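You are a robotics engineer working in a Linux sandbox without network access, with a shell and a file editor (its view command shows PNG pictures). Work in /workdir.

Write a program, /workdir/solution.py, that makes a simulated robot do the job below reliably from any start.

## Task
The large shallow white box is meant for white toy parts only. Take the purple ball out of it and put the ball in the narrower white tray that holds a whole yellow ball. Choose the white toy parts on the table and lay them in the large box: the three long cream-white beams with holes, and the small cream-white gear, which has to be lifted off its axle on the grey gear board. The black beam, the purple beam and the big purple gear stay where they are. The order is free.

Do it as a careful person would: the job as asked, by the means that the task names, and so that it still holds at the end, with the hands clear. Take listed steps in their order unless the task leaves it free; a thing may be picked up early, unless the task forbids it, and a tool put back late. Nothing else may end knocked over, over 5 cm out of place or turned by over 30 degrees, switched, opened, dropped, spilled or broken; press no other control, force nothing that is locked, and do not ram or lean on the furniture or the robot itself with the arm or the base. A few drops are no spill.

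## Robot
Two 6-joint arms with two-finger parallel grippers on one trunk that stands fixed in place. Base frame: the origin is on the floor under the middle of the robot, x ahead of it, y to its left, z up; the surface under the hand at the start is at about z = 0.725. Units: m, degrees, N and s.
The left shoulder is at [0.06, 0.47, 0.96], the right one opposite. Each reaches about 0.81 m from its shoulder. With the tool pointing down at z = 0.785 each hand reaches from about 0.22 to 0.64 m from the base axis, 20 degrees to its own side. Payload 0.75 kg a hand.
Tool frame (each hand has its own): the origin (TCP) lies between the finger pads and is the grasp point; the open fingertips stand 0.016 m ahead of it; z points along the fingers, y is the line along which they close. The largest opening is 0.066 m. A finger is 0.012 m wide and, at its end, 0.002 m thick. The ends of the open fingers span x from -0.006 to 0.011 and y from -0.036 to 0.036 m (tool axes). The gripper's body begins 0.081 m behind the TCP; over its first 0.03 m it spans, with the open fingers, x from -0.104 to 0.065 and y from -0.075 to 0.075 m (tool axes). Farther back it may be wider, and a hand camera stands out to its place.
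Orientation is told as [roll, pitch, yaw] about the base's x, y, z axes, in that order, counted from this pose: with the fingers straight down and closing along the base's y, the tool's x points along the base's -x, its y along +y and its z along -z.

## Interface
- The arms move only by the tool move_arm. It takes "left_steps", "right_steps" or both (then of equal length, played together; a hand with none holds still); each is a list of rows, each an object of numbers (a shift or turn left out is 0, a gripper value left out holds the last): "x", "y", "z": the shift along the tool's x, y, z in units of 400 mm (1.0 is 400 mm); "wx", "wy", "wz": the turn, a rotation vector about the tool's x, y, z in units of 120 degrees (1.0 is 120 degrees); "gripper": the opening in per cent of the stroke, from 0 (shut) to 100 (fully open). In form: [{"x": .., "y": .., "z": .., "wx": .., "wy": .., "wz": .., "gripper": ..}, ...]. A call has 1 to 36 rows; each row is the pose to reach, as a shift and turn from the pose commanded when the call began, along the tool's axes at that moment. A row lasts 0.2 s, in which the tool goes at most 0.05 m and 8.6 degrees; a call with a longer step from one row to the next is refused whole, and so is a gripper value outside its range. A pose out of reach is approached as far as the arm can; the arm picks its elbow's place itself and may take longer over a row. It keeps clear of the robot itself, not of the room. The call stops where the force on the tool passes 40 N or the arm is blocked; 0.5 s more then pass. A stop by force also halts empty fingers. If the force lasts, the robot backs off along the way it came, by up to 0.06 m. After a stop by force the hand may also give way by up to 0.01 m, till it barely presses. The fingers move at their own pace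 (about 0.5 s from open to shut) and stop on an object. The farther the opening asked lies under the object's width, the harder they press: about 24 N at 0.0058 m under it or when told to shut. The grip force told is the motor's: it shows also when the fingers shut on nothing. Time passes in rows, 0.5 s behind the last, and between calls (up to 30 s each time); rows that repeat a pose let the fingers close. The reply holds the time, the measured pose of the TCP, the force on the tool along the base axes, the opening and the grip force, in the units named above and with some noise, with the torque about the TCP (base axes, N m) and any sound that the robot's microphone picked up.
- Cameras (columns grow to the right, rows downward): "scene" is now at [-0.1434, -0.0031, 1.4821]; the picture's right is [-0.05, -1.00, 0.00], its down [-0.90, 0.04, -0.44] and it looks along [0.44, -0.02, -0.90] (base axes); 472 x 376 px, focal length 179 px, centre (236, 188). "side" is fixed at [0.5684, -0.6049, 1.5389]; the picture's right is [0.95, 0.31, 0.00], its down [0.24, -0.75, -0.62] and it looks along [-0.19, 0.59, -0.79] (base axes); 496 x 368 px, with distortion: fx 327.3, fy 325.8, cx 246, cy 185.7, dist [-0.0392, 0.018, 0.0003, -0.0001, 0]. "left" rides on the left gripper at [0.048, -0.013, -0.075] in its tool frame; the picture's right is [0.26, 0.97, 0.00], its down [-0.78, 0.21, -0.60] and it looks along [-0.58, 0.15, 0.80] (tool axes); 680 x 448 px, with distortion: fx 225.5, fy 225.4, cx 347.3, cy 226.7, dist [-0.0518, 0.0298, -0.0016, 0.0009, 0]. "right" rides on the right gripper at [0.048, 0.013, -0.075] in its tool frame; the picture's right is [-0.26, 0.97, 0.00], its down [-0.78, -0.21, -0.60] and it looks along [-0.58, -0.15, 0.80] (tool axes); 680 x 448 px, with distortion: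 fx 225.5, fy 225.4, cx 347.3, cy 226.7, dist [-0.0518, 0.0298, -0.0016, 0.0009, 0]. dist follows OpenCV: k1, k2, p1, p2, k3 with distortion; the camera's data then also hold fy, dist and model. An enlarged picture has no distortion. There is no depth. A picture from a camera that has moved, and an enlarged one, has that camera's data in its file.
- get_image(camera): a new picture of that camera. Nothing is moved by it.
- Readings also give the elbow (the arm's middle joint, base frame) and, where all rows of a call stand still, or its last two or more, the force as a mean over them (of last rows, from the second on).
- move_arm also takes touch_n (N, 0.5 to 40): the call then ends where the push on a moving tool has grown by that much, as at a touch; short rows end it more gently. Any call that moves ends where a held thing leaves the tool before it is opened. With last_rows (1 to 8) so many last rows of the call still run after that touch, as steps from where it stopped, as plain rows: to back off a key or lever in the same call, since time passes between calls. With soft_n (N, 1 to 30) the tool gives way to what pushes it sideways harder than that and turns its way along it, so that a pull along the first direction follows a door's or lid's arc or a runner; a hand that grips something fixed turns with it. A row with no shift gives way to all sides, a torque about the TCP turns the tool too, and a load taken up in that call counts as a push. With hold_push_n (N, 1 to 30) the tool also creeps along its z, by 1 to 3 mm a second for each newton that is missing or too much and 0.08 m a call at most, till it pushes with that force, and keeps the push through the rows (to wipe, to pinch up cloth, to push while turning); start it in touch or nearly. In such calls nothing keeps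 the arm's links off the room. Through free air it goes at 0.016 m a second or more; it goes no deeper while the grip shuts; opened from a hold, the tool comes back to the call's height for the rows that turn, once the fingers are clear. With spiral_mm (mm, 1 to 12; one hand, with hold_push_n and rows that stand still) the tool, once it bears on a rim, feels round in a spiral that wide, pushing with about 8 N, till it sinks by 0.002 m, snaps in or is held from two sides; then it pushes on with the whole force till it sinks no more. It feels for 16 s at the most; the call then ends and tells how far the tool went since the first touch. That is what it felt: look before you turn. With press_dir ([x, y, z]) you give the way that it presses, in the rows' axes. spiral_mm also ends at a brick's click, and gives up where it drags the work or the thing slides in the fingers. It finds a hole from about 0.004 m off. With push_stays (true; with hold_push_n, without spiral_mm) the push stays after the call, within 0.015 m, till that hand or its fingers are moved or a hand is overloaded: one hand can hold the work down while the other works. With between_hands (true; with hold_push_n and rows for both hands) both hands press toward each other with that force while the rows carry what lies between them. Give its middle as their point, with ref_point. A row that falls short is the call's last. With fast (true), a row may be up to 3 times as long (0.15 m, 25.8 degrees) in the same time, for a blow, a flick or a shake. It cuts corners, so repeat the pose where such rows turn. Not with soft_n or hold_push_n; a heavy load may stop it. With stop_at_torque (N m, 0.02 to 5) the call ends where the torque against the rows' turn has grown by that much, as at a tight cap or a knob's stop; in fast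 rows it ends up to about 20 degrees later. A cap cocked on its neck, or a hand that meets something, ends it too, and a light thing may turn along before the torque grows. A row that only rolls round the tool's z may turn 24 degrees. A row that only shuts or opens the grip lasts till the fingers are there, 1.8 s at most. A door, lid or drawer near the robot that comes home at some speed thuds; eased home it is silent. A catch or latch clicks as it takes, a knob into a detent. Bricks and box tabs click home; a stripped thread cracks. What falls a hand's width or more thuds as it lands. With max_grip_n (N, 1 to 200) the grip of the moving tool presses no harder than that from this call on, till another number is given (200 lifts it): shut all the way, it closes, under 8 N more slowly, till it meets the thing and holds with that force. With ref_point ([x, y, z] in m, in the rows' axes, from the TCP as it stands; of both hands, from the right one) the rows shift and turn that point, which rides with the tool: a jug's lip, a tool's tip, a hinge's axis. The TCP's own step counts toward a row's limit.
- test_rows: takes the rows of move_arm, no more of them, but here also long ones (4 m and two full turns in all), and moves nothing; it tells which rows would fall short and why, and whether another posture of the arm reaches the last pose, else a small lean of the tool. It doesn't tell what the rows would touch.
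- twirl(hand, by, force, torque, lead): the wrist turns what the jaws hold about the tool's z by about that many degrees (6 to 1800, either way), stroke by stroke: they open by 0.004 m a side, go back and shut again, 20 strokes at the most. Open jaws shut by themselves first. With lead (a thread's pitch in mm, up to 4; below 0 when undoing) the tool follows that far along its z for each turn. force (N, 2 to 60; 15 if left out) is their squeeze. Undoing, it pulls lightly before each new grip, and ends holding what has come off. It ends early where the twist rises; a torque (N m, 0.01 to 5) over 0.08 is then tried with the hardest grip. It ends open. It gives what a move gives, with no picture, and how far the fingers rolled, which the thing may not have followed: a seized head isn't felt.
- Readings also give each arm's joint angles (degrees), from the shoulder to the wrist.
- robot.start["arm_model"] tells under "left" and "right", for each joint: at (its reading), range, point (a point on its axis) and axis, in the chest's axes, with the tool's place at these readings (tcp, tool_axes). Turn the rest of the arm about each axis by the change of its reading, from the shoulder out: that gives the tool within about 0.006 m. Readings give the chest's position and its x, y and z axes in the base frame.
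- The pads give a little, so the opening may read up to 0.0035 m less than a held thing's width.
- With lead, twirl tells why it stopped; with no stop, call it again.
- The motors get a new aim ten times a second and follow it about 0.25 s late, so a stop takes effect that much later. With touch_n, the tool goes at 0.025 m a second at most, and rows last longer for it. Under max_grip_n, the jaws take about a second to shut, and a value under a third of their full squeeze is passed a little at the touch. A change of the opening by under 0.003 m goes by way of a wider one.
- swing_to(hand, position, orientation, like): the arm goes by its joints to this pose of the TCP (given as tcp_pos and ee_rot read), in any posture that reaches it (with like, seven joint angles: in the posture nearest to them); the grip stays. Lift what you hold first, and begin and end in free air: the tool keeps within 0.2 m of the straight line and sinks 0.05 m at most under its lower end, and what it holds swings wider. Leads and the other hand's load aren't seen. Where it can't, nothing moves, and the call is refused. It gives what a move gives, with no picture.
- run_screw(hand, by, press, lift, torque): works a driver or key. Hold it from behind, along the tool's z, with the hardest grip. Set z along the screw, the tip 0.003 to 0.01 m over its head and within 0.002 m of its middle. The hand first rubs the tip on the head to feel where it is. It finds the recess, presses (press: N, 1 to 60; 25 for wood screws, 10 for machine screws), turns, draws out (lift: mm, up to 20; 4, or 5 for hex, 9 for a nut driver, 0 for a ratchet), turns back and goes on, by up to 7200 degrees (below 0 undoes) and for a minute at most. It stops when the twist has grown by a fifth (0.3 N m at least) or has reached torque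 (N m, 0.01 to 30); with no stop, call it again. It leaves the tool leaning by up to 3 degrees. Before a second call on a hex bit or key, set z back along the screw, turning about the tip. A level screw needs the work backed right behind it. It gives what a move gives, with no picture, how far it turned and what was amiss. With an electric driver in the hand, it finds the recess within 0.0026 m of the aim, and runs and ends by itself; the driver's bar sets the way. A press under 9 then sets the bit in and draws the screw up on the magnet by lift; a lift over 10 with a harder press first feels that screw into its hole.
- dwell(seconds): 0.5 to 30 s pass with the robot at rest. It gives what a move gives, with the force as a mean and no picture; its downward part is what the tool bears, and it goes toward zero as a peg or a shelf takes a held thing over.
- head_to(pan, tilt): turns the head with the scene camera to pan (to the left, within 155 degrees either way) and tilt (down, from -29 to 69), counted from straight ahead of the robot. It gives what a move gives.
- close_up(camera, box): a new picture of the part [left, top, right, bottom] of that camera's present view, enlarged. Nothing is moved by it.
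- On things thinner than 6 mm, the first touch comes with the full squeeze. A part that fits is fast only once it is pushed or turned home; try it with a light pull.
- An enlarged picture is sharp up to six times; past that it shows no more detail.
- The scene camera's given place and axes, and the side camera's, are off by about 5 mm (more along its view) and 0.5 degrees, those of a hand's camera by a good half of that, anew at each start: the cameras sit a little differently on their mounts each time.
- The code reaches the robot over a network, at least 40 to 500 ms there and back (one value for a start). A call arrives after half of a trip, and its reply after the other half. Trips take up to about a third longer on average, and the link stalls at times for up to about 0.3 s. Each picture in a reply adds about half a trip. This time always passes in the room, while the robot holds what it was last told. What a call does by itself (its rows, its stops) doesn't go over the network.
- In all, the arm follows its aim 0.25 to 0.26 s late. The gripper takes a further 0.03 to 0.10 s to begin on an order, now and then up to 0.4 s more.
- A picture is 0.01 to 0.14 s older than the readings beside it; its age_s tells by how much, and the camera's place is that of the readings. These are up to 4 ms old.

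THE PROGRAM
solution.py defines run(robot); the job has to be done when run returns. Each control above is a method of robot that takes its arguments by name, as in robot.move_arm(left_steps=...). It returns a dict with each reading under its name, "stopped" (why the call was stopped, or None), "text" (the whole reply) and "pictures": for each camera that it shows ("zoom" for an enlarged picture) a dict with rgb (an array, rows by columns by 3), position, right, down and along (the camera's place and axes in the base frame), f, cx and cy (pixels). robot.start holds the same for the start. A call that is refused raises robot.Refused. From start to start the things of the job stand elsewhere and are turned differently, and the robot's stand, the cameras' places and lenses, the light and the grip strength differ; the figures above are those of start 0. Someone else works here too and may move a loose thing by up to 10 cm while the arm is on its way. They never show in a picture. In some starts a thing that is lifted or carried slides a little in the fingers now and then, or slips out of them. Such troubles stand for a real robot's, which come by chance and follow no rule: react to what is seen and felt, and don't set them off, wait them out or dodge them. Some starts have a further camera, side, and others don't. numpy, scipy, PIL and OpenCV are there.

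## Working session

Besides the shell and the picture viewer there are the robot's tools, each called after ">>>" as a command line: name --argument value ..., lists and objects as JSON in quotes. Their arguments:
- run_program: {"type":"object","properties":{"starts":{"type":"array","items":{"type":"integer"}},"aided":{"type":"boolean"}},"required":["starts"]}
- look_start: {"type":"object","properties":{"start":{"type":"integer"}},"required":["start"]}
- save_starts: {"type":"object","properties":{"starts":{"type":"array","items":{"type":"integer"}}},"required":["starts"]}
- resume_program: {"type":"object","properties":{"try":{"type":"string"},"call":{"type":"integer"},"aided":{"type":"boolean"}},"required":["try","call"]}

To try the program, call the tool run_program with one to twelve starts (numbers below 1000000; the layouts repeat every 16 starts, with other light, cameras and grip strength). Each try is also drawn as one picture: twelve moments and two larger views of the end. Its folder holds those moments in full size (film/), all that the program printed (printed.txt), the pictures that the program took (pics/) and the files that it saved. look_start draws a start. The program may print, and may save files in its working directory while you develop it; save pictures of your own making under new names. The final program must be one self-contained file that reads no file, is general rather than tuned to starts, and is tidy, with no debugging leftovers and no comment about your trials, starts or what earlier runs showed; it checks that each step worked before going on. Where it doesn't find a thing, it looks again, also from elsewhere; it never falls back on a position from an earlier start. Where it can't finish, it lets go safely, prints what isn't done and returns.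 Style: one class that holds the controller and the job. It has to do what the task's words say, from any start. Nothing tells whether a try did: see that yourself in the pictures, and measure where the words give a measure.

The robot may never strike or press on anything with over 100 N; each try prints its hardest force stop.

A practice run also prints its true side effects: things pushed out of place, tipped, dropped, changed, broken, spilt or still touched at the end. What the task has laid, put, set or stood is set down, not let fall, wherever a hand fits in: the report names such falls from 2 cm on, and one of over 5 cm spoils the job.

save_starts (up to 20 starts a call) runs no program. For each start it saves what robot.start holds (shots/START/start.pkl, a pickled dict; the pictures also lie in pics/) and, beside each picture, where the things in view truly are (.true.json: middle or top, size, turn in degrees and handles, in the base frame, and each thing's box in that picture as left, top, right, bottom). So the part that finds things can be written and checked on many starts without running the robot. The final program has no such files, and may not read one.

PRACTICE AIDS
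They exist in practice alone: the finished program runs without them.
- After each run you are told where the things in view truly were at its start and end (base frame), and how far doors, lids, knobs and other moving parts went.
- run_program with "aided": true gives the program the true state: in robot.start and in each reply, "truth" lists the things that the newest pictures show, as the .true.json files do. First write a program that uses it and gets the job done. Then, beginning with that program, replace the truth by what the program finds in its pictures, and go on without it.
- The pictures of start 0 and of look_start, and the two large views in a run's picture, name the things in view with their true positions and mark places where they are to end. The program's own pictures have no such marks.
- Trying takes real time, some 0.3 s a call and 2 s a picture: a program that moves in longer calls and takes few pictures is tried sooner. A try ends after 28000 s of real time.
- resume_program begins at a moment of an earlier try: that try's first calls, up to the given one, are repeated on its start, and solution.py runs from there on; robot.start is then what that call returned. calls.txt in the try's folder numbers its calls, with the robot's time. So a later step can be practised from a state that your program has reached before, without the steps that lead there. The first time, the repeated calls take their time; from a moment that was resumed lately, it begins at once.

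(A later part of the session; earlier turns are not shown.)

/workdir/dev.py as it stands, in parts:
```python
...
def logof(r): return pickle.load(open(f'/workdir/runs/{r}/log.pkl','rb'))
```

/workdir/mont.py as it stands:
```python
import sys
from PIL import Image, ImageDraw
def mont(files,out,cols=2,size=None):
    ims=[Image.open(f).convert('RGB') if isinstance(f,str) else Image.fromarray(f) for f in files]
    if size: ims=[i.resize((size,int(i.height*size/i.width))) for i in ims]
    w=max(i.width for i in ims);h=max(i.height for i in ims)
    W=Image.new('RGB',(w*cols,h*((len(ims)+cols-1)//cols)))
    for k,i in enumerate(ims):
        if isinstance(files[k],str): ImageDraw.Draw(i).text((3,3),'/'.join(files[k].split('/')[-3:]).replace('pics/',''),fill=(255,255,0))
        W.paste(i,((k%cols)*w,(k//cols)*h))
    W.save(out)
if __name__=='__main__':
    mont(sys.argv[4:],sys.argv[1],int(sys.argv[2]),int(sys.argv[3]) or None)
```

```bash
cd /workdir && ls runs/023_start100000/film | tr '\n' ' '; python3 - <<'EOF'
from dev import *
ims=[]
for s in range(100000,100012):
    d=f'runs/023_start{s}'
    P=sorted(glob.glob(d+'/pics/*zoom*.png'))
    t=[cv2.imread(p)[...,::-1] for p in P[-3:]]
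    k=1 if s%16 in (4,7,8,11) else 0
    ims.append(np.ascontiguousarray(t[k][30:310]))
    if open(d+'/printed.txt').read().strip(): print(s,open(d+'/printed.txt').read())
mont(ims,'v/a.png',4,370)
for r in ('021_start2','021_start13','022_start9','022_start15','022_start5'):
    L=logof(r); last=None; o=[]
    for k,e in enumerate(L):
        b=[t.get('top') or t.get('centre') for t in e['truth'] if t['name']=='white empty parts tray']
        if b:
            b=np.array(b[0][:2])
            if last is not None and np.abs(b-last[0]).max()>.0015: o.append(f"{last[1]}:{L[last[1]]['tag']}->{k}:{e['tag']} t={e['state']['time']:.0f} {np.round((b-last[0])*1e3)}")
            last=(b,k)
    print(r,o)
EOF
```

```text
00_0s.png 01_18s.png 02_37s.png 03_60s.png 04_81s.png 05_98s.png 06_118s.png 07_146s.png 08_173s.png 09_218s.png 10_260s.png 11_292s.png 021_start2 []
021_start13 []
022_start9 []
022_start15 []
022_start5 []
```

View /workdir/v/a.png

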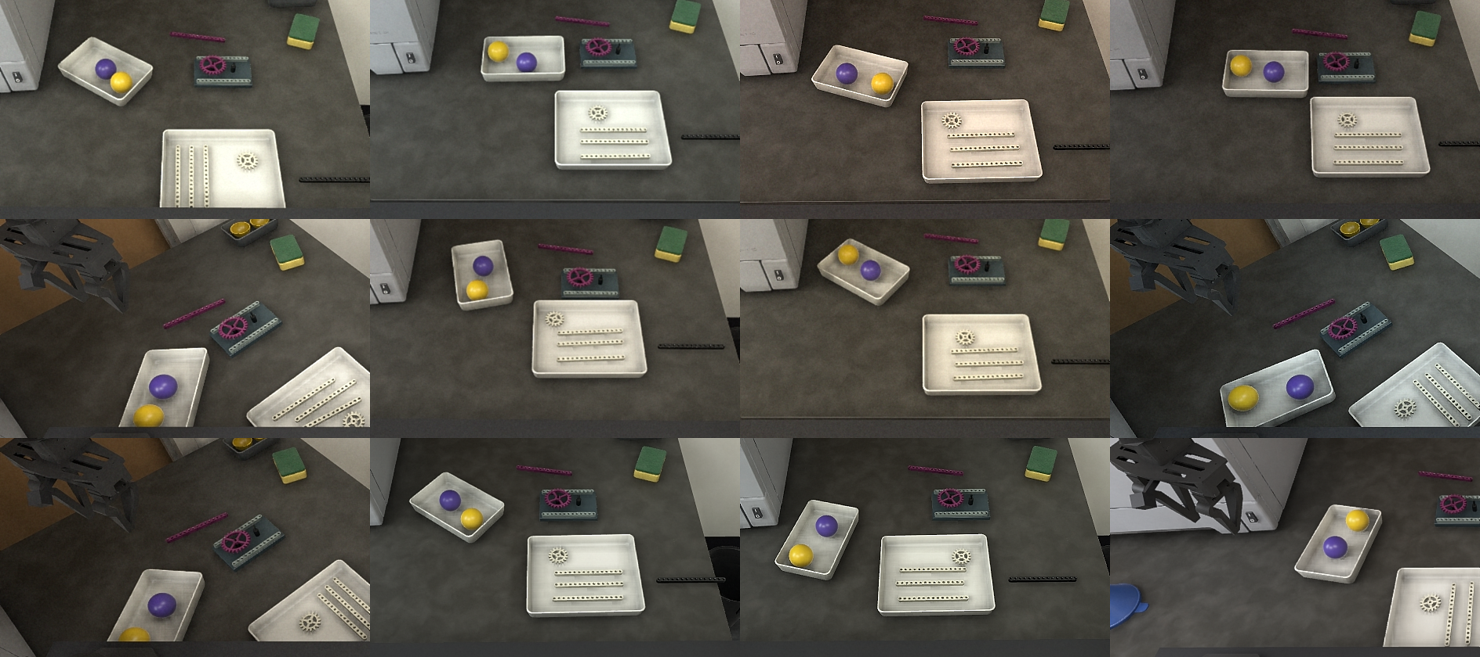

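```bash
cd /workdir && cp solution.py solution_023_final.py && python3 - <<'EOF'
from dev import *
for r in ('017_start2','017_start14','017_start18','017_start25','017_start30','017_start33','017_start38'):
    L=logof(r); last=None; o=[]
    for k,e in enumerate(L):
        b=[t.get('top') or t.get('centre') for t in e['truth'] if 'parts tray' in t['name']]
        if b:
            b=np.array(b[0][:2])
            if last is not None and np.abs(b-last[0]).max()>.0015: o.append(f"{last[1]}:{L[last[1]]['tag']}->{k}:{e['tag']} t={e['state']['time']:.0f} {np.round((b-last[0])*1e3)}")
            last=(b,k)
    print(r,o,[l[:22] for l in open(f'runs/{r}/trace.txt') if 'LAID gear' in l])
EOF
grep -B9 "LAID gear" runs/017_start2/trace.txt | cut -c1-230 | sed 's/  */ /g'
```

```text
017_start2 ['29:put->30:laid t=110 [0. 5.]', '56:put->57:laid t=253 [2. 0.]'] [' 110.0 LAID gear [ 0.4']
017_start14 ['29:put->30:laid t=114 [0. 2.]'] [' 113.9 LAID gear [ 0.4']
017_start18 ['29:put->30:laid t=124 [1. 7.]', '47:put->48:laid t=228 [2. 1.]'] [' 123.5 LAID gear [ 0.4']
017_start25 [] [' 152.9 LAID gear [ 0.4']
017_start30 ['29:put->30:laid t=106 [-4.  7.]', '56:put->57:laid t=257 [ 2. -4.]'] [' 105.8 LAID gear [ 0.4']
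017_start33 ['29:put->30:laid t=124 [1. 4.]', '47:put->48:laid t=233 [2. 2.]'] [' 124.2 LAID gear [ 0.4']
017_start38 ['29:put->30:laid t=155 [1. 3.]'] [' 155.0 LAID gear [ 0.4']
 89.5 PUT
 97.5 go r [ 0.4 -0.063 0.79 ] err [-0. 1.5 2. ] q [ 61 53 74 -42 45 79] w 0.0412 F [10.8, 18.6, -8.8]
 99.4 go r [ 0.4 -0.063 0.766] err [-1.4 0.4 -1.3] q [ 61 56 75 -46 43 83] w 0.0412 F [2.3, 4.3, 5.3]
 100.8 go r [ 0.4 -0.063 0.754] err [-0.5 -1.3 -0. ] q [ 61 58 74 -46 42 83] w 0.0412 F [-8.5, -11.7, 7.4]
 103.6 touch err [ 0.5 -0.8 2.3] [2.9, 3.0, -6.0] [(6.0, 7.4), (2.9, 7.1), (2.0, 8.8), (2.3, -6.0)]
 105.0 send r open 0.0562 w 0.0561 p [ 0.4011 -0.0637 0.752 ] F [3.3, 2.3, -5.8] 
 106.9 go r [ 0.4 -0.063 0.788] err [0.4 1.7 0.9] q [ 61 54 74 -43 45 80] w 0.0561 F [9.9, 18.4, -9.4]
 108.6 go r [ 0.334 -0.063 0.832] err [-0.1 1.6 -1.3] q [ 68 44 82 -41 50 84] w 0.0561 F [7.8, 17.7, -7.6]
 110.0 send r open 0.066 w 0.0659 p [ 0.3337 -0.0621 0.8312] F [7.4, 15.3, -7.1] 
 110.0 LAID gear [ 0.402 -0.063 0.728] 0 pic 30
```

>>> run_program --starts '[200012,200013,200014,200015,345676,456781,567902,678911,400004,500007,600008,700001]'

```text
start 200012: the program ran to its end; ended at 279 s after 206 calls; force stops 0; side effects: none; picture: runs/024_start200012/film.png
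truly, at the start (base frame, m): plastic ball middle [0.389, -0.12, 0.755], turned -90.0 degrees; white ball tray top [0.533, 0.122, 0.728], turned 173.0 degrees; long kit beam middle [0.33, -0.357, 0.729], turned 91.0 degrees; white empty parts tray top [0.389, -0.12, 0.728], turned -90.0 degrees; long kit beam middle [0.592, -0.357, 0.729], turned -154.0 degrees; long kit beam middle [0.469, -0.35, 0.729], turned -90.0 degrees; small gear middle [0.64, -0.155, 0.758], turned -90.0 degrees; empty parts tray middle [0.389, -0.12, 0.74], turned -90.0 degrees; long kit beam middle [0.379, -0.35, 0.729], turned -90.0 degrees; ball tray middle [0.533, 0.122, 0.742], turned 173.0 degrees; plastic ball middle [0.593, 0.098, 0.755], turned 175.0 degrees; big gear middle [0.64, -0.105, 0.758], turned -90.0 degrees; gear board middle [0.64, -0.13, 0.747], turned -90.0 degrees
truly, at the end (base frame, m): plastic ball middle [0.493, 0.118, 0.755], turned -67.0 degrees; white ball tray top [0.533, 0.122, 0.728], turned 173.0 degrees; long kit beam middle [0.393, -0.192, 0.733], turned 2.0 degrees; white empty parts tray top [0.391, -0.114, 0.728], turned -89.0 degrees; long kit beam middle [0.39, -0.121, 0.733], turned -179.0 degrees; long kit beam middle [0.393, -0.157, 0.733], turned -179.0 degrees; small gear middle [0.427, -0.062, 0.732], turned -162.0 degrees; long kit beam middle [0.379, -0.35, 0.729], turned -90.0 degrees; printer front flap middle [0.57, 0.525, 0.935], turned to -0.0 degrees (shut 0.0, open 88.0); funnel middle [0.37, 0.59, 0.787], turned -90.0 degrees; print key middle [0.674, 0.377, 1.151], slid to -0.0 (shut 0.0, open 0.002); printer power switch middle [0.57, 0.341, 0.791], turned to 24.0 degrees (shut 0.0, open 24.0); stop key middle [0.676,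 0.344, 1.151], slid to -0.0 (shut 0.0, open 0.002)
truly, parts that move: printer front flap turns from 0 (shut) to 88 (open) degrees: -0 at the start, -0 to -0 on the way, -0 at the end; print key slides from 0 (shut) to 2 (open) mm: -0 at the start, -0 to -0 on the way, -0 at the end; stop key slides from 0 (shut) to 2 (open) mm: -0 at the start, -0 to -0 on the way, -0 at the end; printer power switch turns from 0 (shut) to 24 (open) degrees: 24 at the start, 24 to 24 on the way, 24 at the end

start 200013: the program ran to its end; ended at 342 s after 198 calls; force stops 0; side effects: none; picture: runs/024_start200013/film.png
truly, at the start (base frame, m): plastic ball middle [0.38, -0.042, 0.755], turned -90.0 degrees; white ball tray top [0.542, 0.264, 0.728], turned -7.0 degrees; long kit beam middle [0.309, -0.261, 0.729], turned 68.0 degrees; white empty parts tray top [0.38, -0.042, 0.728], turned -90.0 degrees; long kit beam middle [0.584, -0.189, 0.729], turned 5.0 degrees; long kit beam middle [0.49, -0.247, 0.729], turned -175.0 degrees; small gear middle [0.59, -0.105, 0.758], turned -90.0 degrees; empty parts tray middle [0.38, -0.042, 0.74], turned -90.0 degrees; long kit beam middle [0.37, -0.272, 0.729], turned -90.0 degrees; plastic ball middle [0.482, 0.288, 0.755], turned -5.0 degrees; big gear middle [0.59, -0.055, 0.758], turned -90.0 degrees; ball tray middle [0.542, 0.264, 0.742], turned -7.0 degrees; gear board middle [0.59, -0.08, 0.747], turned -90.0 degrees; sponge middle [0.73, -0.3, 0.741]; long kit beam middle [0.72, -0.02, 0.729], turned -100.0 degrees
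truly, at the end (base frame, m): plastic ball middle [0.558, 0.259, 0.755], turned -108.0 degrees; white ball tray top [0.543, 0.264, 0.728], turned -7.0 degrees; long kit beam middle [0.396, -0.057, 0.733], turned 88.0 degrees; white empty parts tray top [0.383, -0.034, 0.728], turned -90.0 degrees; long kit beam middle [0.33, -0.043, 0.733], turned 87.0 degrees; long kit beam middle [0.367, -0.038, 0.733], turned -92.0 degrees; small gear middle [0.425, -0.101, 0.732], turned 174.0 degrees; printer front flap middle [0.52, 0.575, 0.935], turned to -0.0 degrees (shut 0.0, open 88.0); long kit beam middle [0.37, -0.272, 0.729], turned -90.0 degrees; funnel middle [0.32, 0.64, 0.787], turned -90.0 degrees; plastic ball middle [0.482, 0.287, 0.755], turned -5.0 degrees
truly, parts that move: printer front flap turns from 0 (shut) to 88 (open) degrees: -0 at the start, -0 to -0 on the way, -0 at the end; printer power switch turns from 0 (shut) to 24 (open) degrees: 24 at the start, 24 to 24 on the way, 24 at the end; printer paper drawer slides from 0 (shut) to 310 (open) mm: 0 at the start, 0 to 0 on the way, 0 at the end

start 200014: the program ran to its end; ended at 334 s after 211 calls; force stops 0; side effects: none; picture: runs/024_start200014/film.png
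truly, at the start (base frame, m): plastic ball middle [0.43, -0.068, 0.755], turned -90.0 degrees; white ball tray top [0.605, 0.187, 0.728], turned -84.0 degrees; long kit beam middle [0.308, -0.321, 0.729], turned 118.0 degrees; white empty parts tray top [0.43, -0.068, 0.728], turned -90.0 degrees; long kit beam middle [0.632, -0.296, 0.729], turned -102.0 degrees; long kit beam middle [0.523, -0.274, 0.729], turned 66.0 degrees; small gear middle [0.64, -0.155, 0.758], turned -90.0 degrees; long kit beam middle [0.42, -0.298, 0.729], turned -90.0 degrees; empty parts tray middle [0.43, -0.068, 0.74], turned -90.0 degrees; big gear middle [0.64, -0.105, 0.758], turned -90.0 degrees; gear board middle [0.64, -0.13, 0.747], turned -90.0 degrees
truly, at the end (base frame, m): plastic ball middle [0.607, 0.148, 0.755], turned -62.0 degrees; white ball tray top [0.605, 0.187, 0.728], turned -84.0 degrees; long kit beam middle [0.374, -0.084, 0.733], turned 91.0 degrees; white empty parts tray top [0.427, -0.063, 0.728], turned -89.0 degrees; long kit beam middle [0.411, -0.08, 0.733], turned -88.0 degrees; long kit beam middle [0.447, -0.084, 0.733], turned 91.0 degrees; small gear middle [0.488, 0.007, 0.732], turned -115.0 degrees; printer front flap middle [0.57, 0.525, 0.935], turned to -0.0 degrees (shut 0.0, open 88.0); long kit beam middle [0.42, -0.298, 0.729], turned -90.0 degrees; funnel middle [0.37, 0.59, 0.787], turned -90.0 degrees; print key middle [0.674, 0.377, 1.151], slid to -0.0 (shut 0.0, open 0.002); stop key middle [0.676, 0.344, 1.151], slid to -0.0 (shut 0.0, open 0.002); printer power switch middle [0.57, 0.341, 0.791], turned to 24.0 degrees (shut 0.0, open 24.0)
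truly, parts that move: printer front flap turns from 0 (shut) to 88 (open) degrees: -0 at the start, -0 to -0 on the way, -0 at the end; print key slides from 0 (shut) to 2 (open) mm: -0 at the start, -0 to -0 on the way, -0 at the end; stop key slides from 0 (shut) to 2 (open) mm: -0 at the start, -0 to -0 on the way, -0 at the end; printer power switch turns from 0 (shut) to 24 (open) degrees: 24 at the start, 24 to 24 on the way, 24 at the end; printer paper drawer slides from 0 (shut) to 310 (open) mm: 0 at the start, 0 to 0 on the way, 0 at the end

start 200015: the program ran to its end; ended at 279 s after 199 calls; force stops 0; side effects: none; picture: runs/024_start200015/film.png
truly, at the start (base frame, m): plastic ball middle [0.38, -0.027, 0.755], turned -90.0 degrees; white ball tray top [0.454, 0.25, 0.728], turned 176.0 degrees; long kit beam middle [0.241, -0.306, 0.729], turned -29.0 degrees; white empty parts tray top [0.38, -0.027, 0.728], turned -90.0 degrees; long kit beam middle [0.647, -0.195, 0.729], turned -159.0 degrees; long kit beam middle [0.494, -0.292, 0.729], turned 68.0 degrees; small gear middle [0.59, -0.105, 0.758], turned -90.0 degrees; empty parts tray middle [0.38, -0.027, 0.74], turned -90.0 degrees; long kit beam middle [0.37, -0.257, 0.729], turned -90.0 degrees; ball tray middle [0.454, 0.25, 0.742], turned 176.0 degrees; plastic ball middle [0.516, 0.23, 0.755], turned 178.0 degrees; big gear middle [0.59, -0.055, 0.758], turned -90.0 degrees; sponge middle [0.73, -0.3, 0.741]; gear board middle [0.59, -0.08, 0.747], turned -90.0 degrees
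truly, at the end (base frame, m): plastic ball middle [0.437, 0.254, 0.755], turned -65.0 degrees; white ball tray top [0.455, 0.25, 0.728], turned 176.0 degrees; long kit beam middle [0.381, -0.01, 0.733], turned -90.0 degrees; white empty parts tray top [0.381, -0.022, 0.728], turned -90.0 degrees; long kit beam middle [0.442, -0.021, 0.733], turned -90.0 degrees; long kit beam middle [0.413, -0.022, 0.733], turned 89.0 degrees; small gear middle [0.327, -0.024, 0.732], turned 173.0 degrees; printer front flap middle [0.52, 0.575, 0.935], turned to -0.0 degrees (shut 0.0, open 88.0); print key middle [0.624, 0.427, 1.151], slid to -0.0 (shut 0.0, open 0.002); stop key middle [0.626, 0.394, 1.151], slid to -0.0 (shut 0.0, open 0.002); long kit beam middle [0.37, -0.257, 0.729], turned -90.0 degrees; funnel middle [0.32, 0.64, 0.787], turned -90.0 degrees; ball tray middle [0.455, 0.25, 0.742], turned 176.0 degrees
truly, parts that move: printer front flap turns from 0 (shut) to 88 (open) degrees: -0 at the start, -0 to -0 on the way, -0 at the end; print key slides from 0 (shut) to 2 (open) mm: -0 at the start, -0 to -0 on the way, -0 at the end; stop key slides from 0 (shut) to 2 (open) mm: -0 at the start, -0 to -0 on the way, -0 at the end; printer power switch turns from 0 (shut) to 24 (open) degrees: 24 at the start, 24 to 24 on the way, 24 at the end; printer paper drawer slides from 0 (shut) to 310 (open) mm: 0 at the start, 0 to 0 on the way, 0 at the end

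start 345676: the program ran to its end; ended at 302 s after 202 calls; force stops 0; side effects: none; picture: runs/024_start345676/film.png
truly, at the start (base frame, m): plastic ball middle [0.389, -0.12, 0.755], turned -90.0 degrees; white ball tray top [0.533, 0.122, 0.728], turned 173.0 degrees; long kit beam middle [0.33, -0.357, 0.729], turned 91.0 degrees; white empty parts tray top [0.389, -0.12, 0.728], turned -90.0 degrees; long kit beam middle [0.592, -0.357, 0.729], turned -154.0 degrees; long kit beam middle [0.469, -0.35, 0.729], turned -90.0 degrees; small gear middle [0.64, -0.155, 0.758], turned -90.0 degrees; empty parts tray middle [0.389, -0.12, 0.74], turned -90.0 degrees; long kit beam middle [0.379, -0.35, 0.729], turned -90.0 degrees; ball tray middle [0.533, 0.122, 0.742], turned 173.0 degrees; plastic ball middle [0.593, 0.098, 0.755], turned 175.0 degrees; big gear middle [0.64, -0.105, 0.758], turned -90.0 degrees; gear board middle [0.64, -0.13, 0.747], turned -90.0 degrees
truly, at the end (base frame, m): plastic ball middle [0.486, 0.126, 0.755], turned -65.0 degrees; white ball tray top [0.534, 0.121, 0.728], turned 173.0 degrees; long kit beam middle [0.452, -0.129, 0.733], turned 89.0 degrees; white empty parts tray top [0.392, -0.111, 0.728], turned -91.0 degrees; long kit beam middle [0.384, -0.135, 0.733], turned -91.0 degrees; long kit beam middle [0.42, -0.134, 0.733], turned -90.0 degrees; small gear middle [0.334, -0.076, 0.732], turned 172.0 degrees; long kit beam middle [0.379, -0.35, 0.729], turned -90.0 degrees; printer front flap middle [0.57, 0.525, 0.935], turned to -0.0 degrees (shut 0.0, open 88.0); funnel middle [0.37, 0.59, 0.787], turned -90.0 degrees; print key middle [0.674, 0.377, 1.151], slid to -0.0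 (shut 0.0, open 0.002); stop key middle [0.676, 0.344, 1.151], slid to -0.0 (shut 0.0, open 0.002)
truly, parts that move: printer front flap turns from 0 (shut) to 88 (open) degrees: -0 at the start, -0 to -0 on the way, -0 at the end; print key slides from 0 (shut) to 2 (open) mm: -0 at the start, -0 to -0 on the way, -0 at the end; stop key slides from 0 (shut) to 2 (open) mm: -0 at the start, -0 to -0 on the way, -0 at the end; printer power switch turns from 0 (shut) to 24 (open) degrees: 24 at the start, 24 to 24 on the way, 24 at the end

start 456781: the program ran to its end; ended at 263 s after 198 calls; force stops 0; side effects: none; picture: runs/024_start456781/film.png
truly, at the start (base frame, m): plastic ball middle [0.38, -0.042, 0.755], turned -90.0 degrees; white ball tray top [0.542, 0.264, 0.728], turned -7.0 degrees; long kit beam middle [0.309, -0.261, 0.729], turned 68.0 degrees; white empty parts tray top [0.38, -0.042, 0.728], turned -90.0 degrees; long kit beam middle [0.584, -0.189, 0.729], turned 5.0 degrees; long kit beam middle [0.49, -0.247, 0.729], turned -175.0 degrees; small gear middle [0.59, -0.105, 0.758], turned -90.0 degrees; long kit beam middle [0.37, -0.272, 0.729], turned -90.0 degrees; empty parts tray middle [0.38, -0.042, 0.74], turned -90.0 degrees; big gear middle [0.59, -0.055, 0.758], turned -90.0 degrees; gear board middle [0.59, -0.08, 0.747], turned -90.0 degrees; sponge middle [0.73, -0.3, 0.741]; plastic ball middle [0.482, 0.288, 0.755], turned -5.0 degrees
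truly, at the end (base frame, m): plastic ball middle [0.562, 0.256, 0.755], turned -107.0 degrees; white ball tray top [0.543, 0.264, 0.728], turned -7.0 degrees; long kit beam middle [0.4, -0.059, 0.733], turned 88.0 degrees; white empty parts tray top [0.378, -0.036, 0.728], turned -89.0 degrees; long kit beam middle [0.326, -0.056, 0.733], turned 87.0 degrees; long kit beam middle [0.362, -0.05, 0.733], turned -92.0 degrees; small gear middle [0.431, 0.029, 0.732], turned -136.0 degrees; printer front flap middle [0.52, 0.575, 0.935], turned to -0.0 degrees (shut 0.0, open 88.0); print key middle [0.624, 0.427, 1.151], slid to -0.0 (shut 0.0, open 0.002); stop key middle [0.626, 0.394, 1.151], slid to -0.0 (shut 0.0, open 0.002); long kit beam middle [0.37, -0.272, 0.729], turned -90.0 degrees; funnel middle [0.32, 0.64, 0.787], turned -90.0 degrees; plastic ball middle [0.483, 0.287, 0.755], turned -5.0 degrees
truly, parts that move: printer front flap turns from 0 (shut) to 88 (open) degrees: -0 at the start, -0 to -0 on the way, -0 at the end; print key slides from 0 (shut) to 2 (open) mm: -0 at the start, -0 to -0 on the way, -0 at the end; stop key slides from 0 (shut) to 2 (open) mm: -0 at the start, -0 to -0 on the way, -0 at the end; printer power switch turns from 0 (shut) to 24 (open) degrees: 24 at the start, 24 to 24 on the way, 24 at the end; printer paper drawer slides from 0 (shut) to 310 (open) mm: 0 at the start, 0 to 0 on the way, 0 at the end

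start 567902: the program ran to its end; ended at 271 s after 207 calls; force stops 0; side effects: none; picture: runs/024_start567902/film.png
truly, at the start (base frame, m): plastic ball middle [0.43, -0.068, 0.755], turned -90.0 degrees; white ball tray top [0.605, 0.187, 0.728], turned -84.0 degrees; long kit beam middle [0.308, -0.321, 0.729], turned 118.0 degrees; white empty parts tray top [0.43, -0.068, 0.728], turned -90.0 degrees; long kit beam middle [0.632, -0.296, 0.729], turned -102.0 degrees; long kit beam middle [0.523, -0.274, 0.729], turned 67.0 degrees; small gear middle [0.64, -0.155, 0.758], turned -90.0 degrees; long kit beam middle [0.42, -0.298, 0.729], turned -90.0 degrees; empty parts tray middle [0.43, -0.068, 0.74], turned -90.0 degrees; ball tray middle [0.605, 0.187, 0.742], turned -84.0 degrees; plastic ball middle [0.614, 0.251, 0.755], turned -82.0 degrees; big gear middle [0.64, -0.105, 0.758], turned -90.0 degrees; gear board middle [0.64, -0.13, 0.747], turned -90.0 degrees
truly, at the end (base frame, m): plastic ball middle [0.605, 0.148, 0.755], turned -62.0 degrees; white ball tray top [0.605, 0.187, 0.728], turned -84.0 degrees; long kit beam middle [0.381, -0.074, 0.733], turned 91.0 degrees; white empty parts tray top [0.433, -0.062, 0.728], turned -89.0 degrees; long kit beam middle [0.421, -0.073, 0.733], turned -88.0 degrees; long kit beam middle [0.459, -0.067, 0.733], turned 90.0 degrees; small gear middle [0.488, -0.122, 0.732], turned 171.0 degrees; printer front flap middle [0.57, 0.525, 0.935], turned to -0.0 degrees (shut 0.0, open 88.0); funnel middle [0.37, 0.59, 0.787], turned -90.0 degrees; long kit beam middle [0.42, -0.298, 0.729], turned -90.0 degrees; print key middle [0.674, 0.377, 1.151], slid to -0.0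 (shut 0.0, open 0.002); stop key middle [0.676, 0.344, 1.151], slid to -0.0 (shut 0.0, open 0.002)
truly, parts that move: printer front flap turns from 0 (shut) to 88 (open) degrees: -0 at the start, -0 to -0 on the way, -0 at the end; print key slides from 0 (shut) to 2 (open) mm: -0 at the start, -0 to -0 on the way, -0 at the end; stop key slides from 0 (shut) to 2 (open) mm: -0 at the start, -0 to -0 on the way, -0 at the end; printer power switch turns from 0 (shut) to 24 (open) degrees: 24 at the start, 24 to 24 on the way, 24 at the end; printer paper drawer slides from 0 (shut) to 310 (open) mm: 0 at the start, 0 to 0 on the way, 0 at the end

start 678911: the program ran to its end; ended at 281 s after 200 calls; force stops 0; side effects: none; picture: runs/024_start678911/film.png
truly, at the start (base frame, m): plastic ball middle [0.38, -0.027, 0.755], turned -90.0 degrees; white ball tray top [0.454, 0.25, 0.728], turned 176.0 degrees; long kit beam middle [0.241, -0.306, 0.729], turned -29.0 degrees; white empty parts tray top [0.38, -0.027, 0.728], turned -90.0 degrees; long kit beam middle [0.647, -0.195, 0.729], turned -159.0 degrees; long kit beam middle [0.494, -0.292, 0.729], turned 68.0 degrees; small gear middle [0.59, -0.105, 0.758], turned -90.0 degrees; long kit beam middle [0.37, -0.257, 0.729], turned -90.0 degrees; empty parts tray middle [0.38, -0.027, 0.74], turned -90.0 degrees; plastic ball middle [0.516, 0.23, 0.755], turned 178.0 degrees; ball tray middle [0.454, 0.25, 0.742], turned 176.0 degrees; big gear middle [0.59, -0.055, 0.758], turned -90.0 degrees; gear board middle [0.59, -0.08, 0.747], turned -90.0 degrees; sponge middle [0.73, -0.3, 0.741]; printer power switch middle [0.52, 0.391, 0.791], turned to 24.0 degrees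 (shut 0.0, open 24.0); stop key middle [0.626, 0.394, 1.151], slid to -0.0 (shut 0.0, open 0.002)
truly, at the end (base frame, m): plastic ball middle [0.422, 0.241, 0.755], turned 10.0 degrees; white ball tray top [0.454, 0.25, 0.728], turned 177.0 degrees; long kit beam middle [0.374, -0.047, 0.733], turned 89.0 degrees; white empty parts tray top [0.378, -0.027, 0.728], turned -90.0 degrees; long kit beam middle [0.437, -0.008, 0.733], turned -90.0 degrees; long kit beam middle [0.403, -0.02, 0.733], turned 89.0 degrees; small gear middle [0.343, 0.051, 0.732], turned -63.0 degrees; printer front flap middle [0.52, 0.575, 0.935], turned to -0.0 degrees (shut 0.0, open 88.0); print key middle [0.624, 0.427, 1.151], slid to -0.0 (shut 0.0, open 0.002); stop key middle [0.626, 0.394, 1.151], slid to -0.0 (shut 0.0, open 0.002); long kit beam middle [0.37, -0.257, 0.729], turned -90.0 degrees; printer power switch middle [0.52, 0.391, 0.791], turned to 24.0 degrees (shut 0.0, open 24.0); funnel middle [0.32, 0.64, 0.787], turned -90.0 degrees; ball tray middle [0.454, 0.25, 0.742], turned 177.0 degrees
truly, parts that move: printer power switch turns from 0 (shut) to 24 (open) degrees: 24 at the start, 24 to 24 on the way, 24 at the end; stop key slides from 0 (shut) to 2 (open) mm: -0 at the start, -0 to -0 on the way, -0 at the end; printer front flap turns from 0 (shut) to 88 (open) degrees: -0 at the start, -0 to -0 on the way, -0 at the end; print key slides from 0 (shut) to 2 (open) mm: -0 at the start, -0 to -0 on the way, -0 at the end

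start 400004: the program ran to its end; ended at 281 s after 197 calls; force stops 0; side effects: none; picture: runs/024_start400004/film.png
truly, at the start (base frame, m): plastic ball middle [0.255, 0.156, 0.755], turned -45.0 degrees; white ball tray top [0.297, 0.479, 0.728], turned 3.0 degrees; long kit beam middle [0.385, -0.071, 0.729], turned -61.0 degrees; white empty parts tray top [0.255, 0.156, 0.728], turned -45.0 degrees; long kit beam middle [0.532, 0.176, 0.729], turned 18.0 degrees; long kit beam middle [0.474, 0.049, 0.729], turned -45.0 degrees; small gear middle [0.492, 0.343, 0.758], turned -45.0 degrees; long kit beam middle [0.41, -0.014, 0.729], turned -45.0 degrees; empty parts tray middle [0.255, 0.156, 0.74], turned -45.0 degrees; big gear middle [0.456, 0.379, 0.758], turned -45.0 degrees; plastic ball middle [0.234, 0.492, 0.755], turned 5.0 degrees; ball tray middle [0.297, 0.479, 0.742], turned 3.0 degrees; gear board middle [0.474, 0.361, 0.747], turned -45.0 degrees; long kit beam middle [0.523, 0.495, 0.729], turned -55.0 degrees; stop key middle [0.164, 0.721, 1.151], slid to -0.0 (shut 0.0, open 0.002)
truly, at the end (base frame, m): plastic ball middle [0.326, 0.478, 0.755], turned -10.0 degrees; white ball tray top [0.297, 0.479, 0.728], turned 3.0 degrees; long kit beam middle [0.276, 0.146, 0.733], turned -50.0 degrees; white empty parts tray top [0.263, 0.157, 0.728], turned -45.0 degrees; long kit beam middle [0.31, 0.186, 0.733], turned -49.0 degrees; long kit beam middle [0.29, 0.163, 0.733], turned -51.0 degrees; small gear middle [0.259, 0.086, 0.732], turned 2.0 degrees; stop key middle [0.164, 0.721, 1.151], slid to -0.0 (shut 0.0, open 0.002); plastic ball middle [0.234, 0.492, 0.755], turned 5.0 degrees; ball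 tray middle [0.297, 0.479, 0.742], turned 3.0 degrees; big gear middle [0.458, 0.379, 0.758], turned -42.0 degrees; gear board middle [0.476, 0.361, 0.747], turned -44.0 degrees; empty parts tray middle [0.263, 0.157, 0.74], turned -45.0 degrees; long kit beam middle [0.523, 0.495, 0.729], turned -55.0 degrees
truly, parts that move: stop key slides from 0 (shut) to 2 (open) mm: -0 at the start, -0 to -0 on the way, -0 at the end

start 500007: the program ran to its end; ended at 275 s after 197 calls; force stops 0; side effects: none; picture: runs/024_start500007/film.png
truly, at the start (base frame, m): plastic ball middle [0.268, 0.169, 0.755], turned -45.0 degrees; white ball tray top [0.295, 0.474, 0.728], turned -61.0 degrees; long kit beam middle [0.368, -0.048, 0.729], turned 141.0 degrees; white empty parts tray top [0.268, 0.169, 0.728], turned -45.0 degrees; long kit beam middle [0.631, 0.176, 0.729], turned 13.0 degrees; long kit beam middle [0.487, 0.063, 0.729], turned -45.0 degrees; small gear middle [0.492, 0.343, 0.758], turned -45.0 degrees; big gear middle [0.456, 0.379, 0.758], turned -45.0 degrees; empty parts tray middle [0.268, 0.169, 0.74], turned -45.0 degrees; long kit beam middle [0.424, -0.001, 0.729], turned -45.0 degrees; gear board middle [0.474, 0.361, 0.747], turned -45.0 degrees; ball tray middle [0.295, 0.474, 0.742], turned -61.0 degrees; plastic ball middle [0.278, 0.537, 0.755], turned -59.0 degrees; long kit beam middle [0.523, 0.495, 0.729], turned -55.0 degrees; sponge middle [0.728, 0.304, 0.741]
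truly, at the end (base frame, m): plastic ball middle [0.303, 0.431, 0.755], turned -5.0 degrees; white ball tray top [0.295, 0.474, 0.728], turned -61.0 degrees; long kit beam middle [0.299, 0.136, 0.733], turned 44.0 degrees; white empty parts tray top [0.268, 0.169, 0.728], turned -45.0 degrees; long kit beam middle [0.322, 0.112, 0.733], turned -136.0 degrees; long kit beam middle [0.282, 0.152, 0.733], turned -136.0 degrees; small gear middle [0.266, 0.22, 0.732], turned -47.0 degrees; stop key middle [0.164, 0.721, 1.151], slid to -0.0 (shut 0.0, open 0.002); plastic ball middle [0.278, 0.537, 0.755], turned -59.0 degrees; ball tray middle [0.295, 0.474, 0.742], turned -61.0 degrees; print key middle [0.139, 0.743, 1.151], slid to -0.0 (shut 0.0, open 0.002); big gear middle [0.459, 0.378, 0.758], turned -44.0 degrees; gear board middle [0.477, 0.36, 0.747], turned -44.0 degrees; empty parts tray middle [0.268, 0.169, 0.74], turned -45.0 degrees
truly, parts that move: stop key slides from 0 (shut) to 2 (open) mm: -0 at the start, -0 to -0 on the way, -0 at the end; print key slides from 0 (shut) to 2 (open) mm: -0 at the start, -0 to -0 on the way, -0 at the end; printer power switch turns from 0 (shut) to 24 (open) degrees: 24 at the start, 24 to 24 on the way, 24 at the end

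start 600008: the program ran to its end; ended at 344 s after 194 calls; force stops 0; side effects: none; picture: runs/024_start600008/film.png
truly, at the start (base frame, m): plastic ball middle [0.257, 0.158, 0.755], turned -45.0 degrees; white ball tray top [0.277, 0.501, 0.728], turned -4.0 degrees; long kit beam middle [0.38, -0.061, 0.729], turned -61.0 degrees; white empty parts tray top [0.257, 0.158, 0.728], turned -45.0 degrees; long kit beam middle [0.619, 0.202, 0.729], turned 90.0 degrees; long kit beam middle [0.477, 0.052, 0.729], turned -45.0 degrees; small gear middle [0.492, 0.343, 0.758], turned -45.0 degrees; big gear middle [0.456, 0.379, 0.758], turned -45.0 degrees; gear board middle [0.474, 0.361, 0.747], turned -45.0 degrees; ball tray middle [0.277, 0.501, 0.742], turned -4.0 degrees; long kit beam middle [0.413, -0.011, 0.729], turned -45.0 degrees; long kit beam middle [0.523, 0.495, 0.729], turned -55.0 degrees; empty parts tray middle [0.257, 0.158, 0.74], turned -45.0 degrees; plastic ball middle [0.216, 0.521, 0.755], turned -2.0 degrees; stop key middle [0.164, 0.721, 1.151], slid to -0.0 (shut 0.0, open 0.002)
truly, at the end (base frame, m): plastic ball middle [0.298, 0.496, 0.755], turned 6.0 degrees; white ball tray top [0.278, 0.501, 0.728], turned -4.0 degrees; long kit beam middle [0.324, 0.095, 0.733], turned -134.0 degrees; white empty parts tray top [0.259, 0.157, 0.728], turned -45.0 degrees; long kit beam middle [0.286, 0.131, 0.733], turned 46.0 degrees; long kit beam middle [0.308, 0.112, 0.733], turned -134.0 degrees; small gear middle [0.271, 0.193, 0.732], turned -46.0 degrees; stop key middle [0.164, 0.721, 1.151], slid to -0.0 (shut 0.0, open 0.002); plastic ball middle [0.216, 0.521, 0.755], turned -2.0 degrees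; ball tray middle [0.278, 0.501, 0.742], turned -4.0 degrees; big gear middle [0.456, 0.378, 0.758], turned -45.0 degrees; gear board middle [0.474, 0.36, 0.747], turned -45.0 degrees; empty parts tray middle [0.259, 0.157, 0.74], turned -45.0 degrees
truly, parts that move: stop key slides from 0 (shut) to 2 (open) mm: -0 at the start, -0 to -0 on the way, -0 at the end; printer front flap turns from 0 (shut) to 88 (open) degrees: -0 at the start, -0 to -0 on the way, -0 at the end

start 700001: the program ran to its end; ended at 353 s after 227 calls; force stops 0; side effects: none; picture: runs/024_start700001/film.png
truly, at the start (base frame, m): plastic ball middle [0.398, -0.12, 0.755], turned -90.0 degrees; white ball tray top [0.613, 0.081, 0.728], turned -88.0 degrees; long kit beam middle [0.268, -0.267, 0.729], turned 92.0 degrees; white empty parts tray top [0.398, -0.12, 0.728], turned -90.0 degrees; long kit beam middle [0.639, -0.307, 0.729], turned 124.0 degrees; long kit beam middle [0.504, -0.364, 0.729], turned -100.0 degrees; small gear middle [0.64, -0.155, 0.758], turned -90.0 degrees; empty parts tray middle [0.398, -0.12, 0.74], turned -90.0 degrees; long kit beam middle [0.388, -0.35, 0.729], turned -90.0 degrees; ball tray middle [0.613, 0.081, 0.742], turned -88.0 degrees; plastic ball middle [0.627, 0.144, 0.755], turned -87.0 degrees; big gear middle [0.64, -0.105, 0.758], turned -90.0 degrees; gear board middle [0.64, -0.13, 0.747], turned -90.0 degrees; printer power switch middle [0.57, 0.341, 0.791], turned to 24.0 degrees (shut 0.0, open 24.0)
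truly, at the end (base frame, m): plastic ball middle [0.592, 0.071, 0.755], turned -41.0 degrees; white ball tray top [0.613, 0.081, 0.728], turned -88.0 degrees; long kit beam middle [0.337, -0.118, 0.733], turned 91.0 degrees; white empty parts tray top [0.401, -0.112, 0.728], turned -89.0 degrees; long kit beam middle [0.373, -0.116, 0.733], turned -89.0 degrees; long kit beam middle [0.412, -0.113, 0.733], turned -89.0 degrees; small gear middle [0.454, -0.057, 0.732], turned -163.0 degrees; printer front flap middle [0.57, 0.525, 0.935], turned to -0.0 degrees (shut 0.0, open 88.0); long kit beam middle [0.388, -0.35, 0.729], turned -90.0 degrees; funnel middle [0.37, 0.59, 0.787], turned -90.0 degrees; print key middle [0.674, 0.377, 1.151], slid to -0.0 (shut 0.0, open 0.002); stop key middle [0.676, 0.344, 1.151], slid to -0.0 (shut 0.0, open 0.002); printer power switch middle [0.57, 0.341, 0.791], turned to 24.0 degrees (shut 0.0, open 24.0)
truly, parts that move: printer power switch turns from 0 (shut) to 24 (open) degrees: 24 at the start, 24 to 24 on the way, 24 at the end; printer front flap turns from 0 (shut) to 88 (open) degrees: -0 at the start, -0 to -0 on the way, -0 at the end; print key slides from 0 (shut) to 2 (open) mm: -0 at the start, -0 to -0 on the way, -0 at the end; stop key slides from 0 (shut) to 2 (open) mm: -0 at the start, -0 to -0 on the way, -0 at the end
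```

```bash
cd /workdir && cmp solution.py solution_023_final.py && echo same && wc -l solution.py && ls -d runs/024_* && ls runs/024_start200012 runs/024_start200012/film | head -50; grep -n "open(\|pickle\|truth\|imwrite\|np.load\|np.save" solution.py | head; grep -n "^class \|^def " solution.py
```

```text
same
1263 solution.py
runs/024_start200012
runs/024_start200013
runs/024_start200014
runs/024_start200015
runs/024_start345676
runs/024_start400004
runs/024_start456781
runs/024_start500007
runs/024_start567902
runs/024_start600008
runs/024_start678911
runs/024_start700001
runs/024_start200012:
calls.txt
film
film.png
pics
printed.txt
solution.py

runs/024_start200012/film:
00_0s.png
01_17s.png
02_36s.png
03_55s.png
04_75s.png
05_96s.png
06_118s.png
07_144s.png
08_172s.png
09_205s.png
10_244s.png
11_279s.png
76:def turn(axis, angle):
88:def wrap(angle, period=2 * np.pi):
92:def outline(kind, grow=0.0, count=48):
105:def outline_height(kind):
110:def make_thing(kind, x, y, z, yaw=0.0):
115:def to_local(thing, points):
119:def to_map(thing, points):
124:def outside(thing, points):
131:class Sorter:
1262:def run(robot):
```

```bash
cd /workdir && sed -n 1,60p dev.py; for d in runs/024_*; do echo $d $(wc -c < $d/printed.txt) $(ls $d/pics/*zoom*.png | tail -3); done
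```

```text
import numpy as np, pickle, glob, cv2, importlib, sys, time
from mont import mont
np.set_printoptions(suppress=True,linewidth=220,precision=1)
def load(parts):
    src=''.join(open(f'/workdir/src/{p}.py').read() for p in parts)
    open('/workdir/v/built.py','w').write(src)
    g={}; exec(compile(src,'/workdir/v/built.py','exec'),g); return g
class Fake:
    def __init__(s): s.start=pickle.load(open('/workdir/shots/0/start.pkl','rb'))
def setstate(G,S,h,p,R,w=.066):
    from scipy.spatial.transform import Rotation
    st=dict(S.state); st[h+'_tcp_pos']=list(p); st[h+'_ee_rot']=list(Rotation.from_matrix(R@G['POINT_DOWN']).as_euler('xyz',degrees=True)); st[h+'_width']=w
    st[h+'_elbow']=S.forward(h,S.inverse(h,np.array(p),R))[2]; S.state=st
def parked(G,S):
    for h,sg in G['SIDE'].items(): setstate(G,S,h,[.25,.4*sg,1.08],G['turn'](2,-.35*sg)@G['POINT_DOWN'])
def truth(T,name):
    o={}
    for t in T:
        if t['name'] in (name,'white '+name):
            t=dict(t,centre=t.get('centre',t.get('top'))); o.setdefault(tuple(np.round(t['centre'][:2],2)),t)
    return list(o.values())
def overlay(G,S,view,things,spin=np.eye(3)):
    im=view['rgb'].copy(); im[view['clear']==0]//=2; im[view['clear']==0,2]+=60
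    v=dict(view,place=view['pivot']+spin@(view['place']-view['pivot']),axes=spin@view['axes'])
    for t in things:
        u=S.project(v,G['to_map'](t,S.solid_points(t['kind'])))
        cv2.polylines(im,[cv2.convexHull((u*16).round().astype(np.int32))],True,(255,0,0),1,cv2.LINE_AA,4)
    return im
def restore(G,e):
    S=G['Sorter'](Fake()); S.twist,S.shift,S.mount,S.head_shift=e['cal']; S.twist=dict(S.twist); S.state=e['state']; S.box=e['box']; S.tray=e['tray']; S.laid=list(e['laid'])
    return S,S.as_view(e['pic'],e['camera'])
def logof(r): return pickle.load(open(f'/workdir/runs/{r}/log.pkl','rb'))
runs/024_start200012 0 runs/024_start200012/pics/236_zoom.png runs/024_start200012/pics/237_zoom.png runs/024_start200012/pics/238_zoom.png
runs/024_start200013 0 runs/024_start200013/pics/233_zoom.png runs/024_start200013/pics/234_zoom.png runs/024_start200013/pics/235_zoom.png
runs/024_start200014 0 runs/024_start200014/pics/245_zoom.png runs/024_start200014/pics/246_zoom.png runs/024_start200014/pics/247_zoom.png
runs/024_start200015 0 runs/024_start200015/pics/229_zoom.png runs/024_start200015/pics/230_zoom.png runs/024_start200015/pics/231_zoom.png
runs/024_start345676 0 runs/024_start345676/pics/235_zoom.png runs/024_start345676/pics/236_zoom.png runs/024_start345676/pics/237_zoom.png
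runs/024_start400004 0 runs/024_start400004/pics/228_zoom.png runs/024_start400004/pics/229_zoom.png runs/024_start400004/pics/230_zoom.png
runs/024_start456781 0 runs/024_start456781/pics/228_zoom.png runs/024_start456781/pics/229_zoom.png runs/024_start456781/pics/230_zoom.png
runs/024_start500007 0 runs/024_start500007/pics/228_zoom.png runs/024_start500007/pics/229_zoom.png runs/024_start500007/pics/230_zoom.png
runs/024_start567902 0 runs/024_start567902/pics/238_zoom.png runs/024_start567902/pics/239_zoom.png runs/024_start567902/pics/240_zoom.png
runs/024_start600008 0 runs/024_start600008/pics/228_zoom.png runs/024_start600008/pics/229_zoom.png runs/024_start600008/pics/230_zoom.png
runs/024_start678911 0 runs/024_start678911/pics/230_zoom.png runs/024_start678911/pics/232_zoom.png runs/024_start678911/pics/233_zoom.png
runs/024_start700001 0 runs/024_start700001/pics/263_zoom.png runs/024_start700001/pics/264_zoom.png runs/024_start700001/pics/265_zoom.png
```

```bash
cd /workdir && python3 -c "
from dev import *
import os
from PIL import Image
ims=[]
for d in sorted(glob.glob('runs/024_start*')):
    n=int(d.split('start')[1])
    z=sorted(glob.glob(d+'/pics/*zoom*.png'))[-3:]
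    k=1 if n%16 in (4,7,8,11) else 0
    im=np.array(Image.open(z[k]).convert('RGB'))
    cv2.putText(im,str(n),(8,30),cv2.FONT_HERSHEY_SIMPLEX,1,(255,0,0),2)
    ims.append(im); print(n,n%16,z[k],im.shape)
mont(ims,'v/a.png',4,370)
"; for d in runs/024_*; do cmp $d/solution.py solution.py; done
```

```text
200012 12 runs/024_start200012/pics/236_zoom.png (376, 472, 3)
200013 13 runs/024_start200013/pics/233_zoom.png (376, 472, 3)
200014 14 runs/024_start200014/pics/245_zoom.png (376, 472, 3)
200015 15 runs/024_start200015/pics/229_zoom.png (376, 472, 3)
345676 12 runs/024_start345676/pics/235_zoom.png (376, 472, 3)
400004 4 runs/024_start400004/pics/229_zoom.png (376, 472, 3)
456781 13 runs/024_start456781/pics/228_zoom.png (376, 472, 3)
500007 7 runs/024_start500007/pics/229_zoom.png (376, 472, 3)
567902 14 runs/024_start567902/pics/238_zoom.png (376, 472, 3)
600008 8 runs/024_start600008/pics/229_zoom.png (376, 472, 3)
678911 15 runs/024_start678911/pics/230_zoom.png (376, 472, 3)
700001 1 runs/024_start700001/pics/263_zoom.png (376, 472, 3)
```

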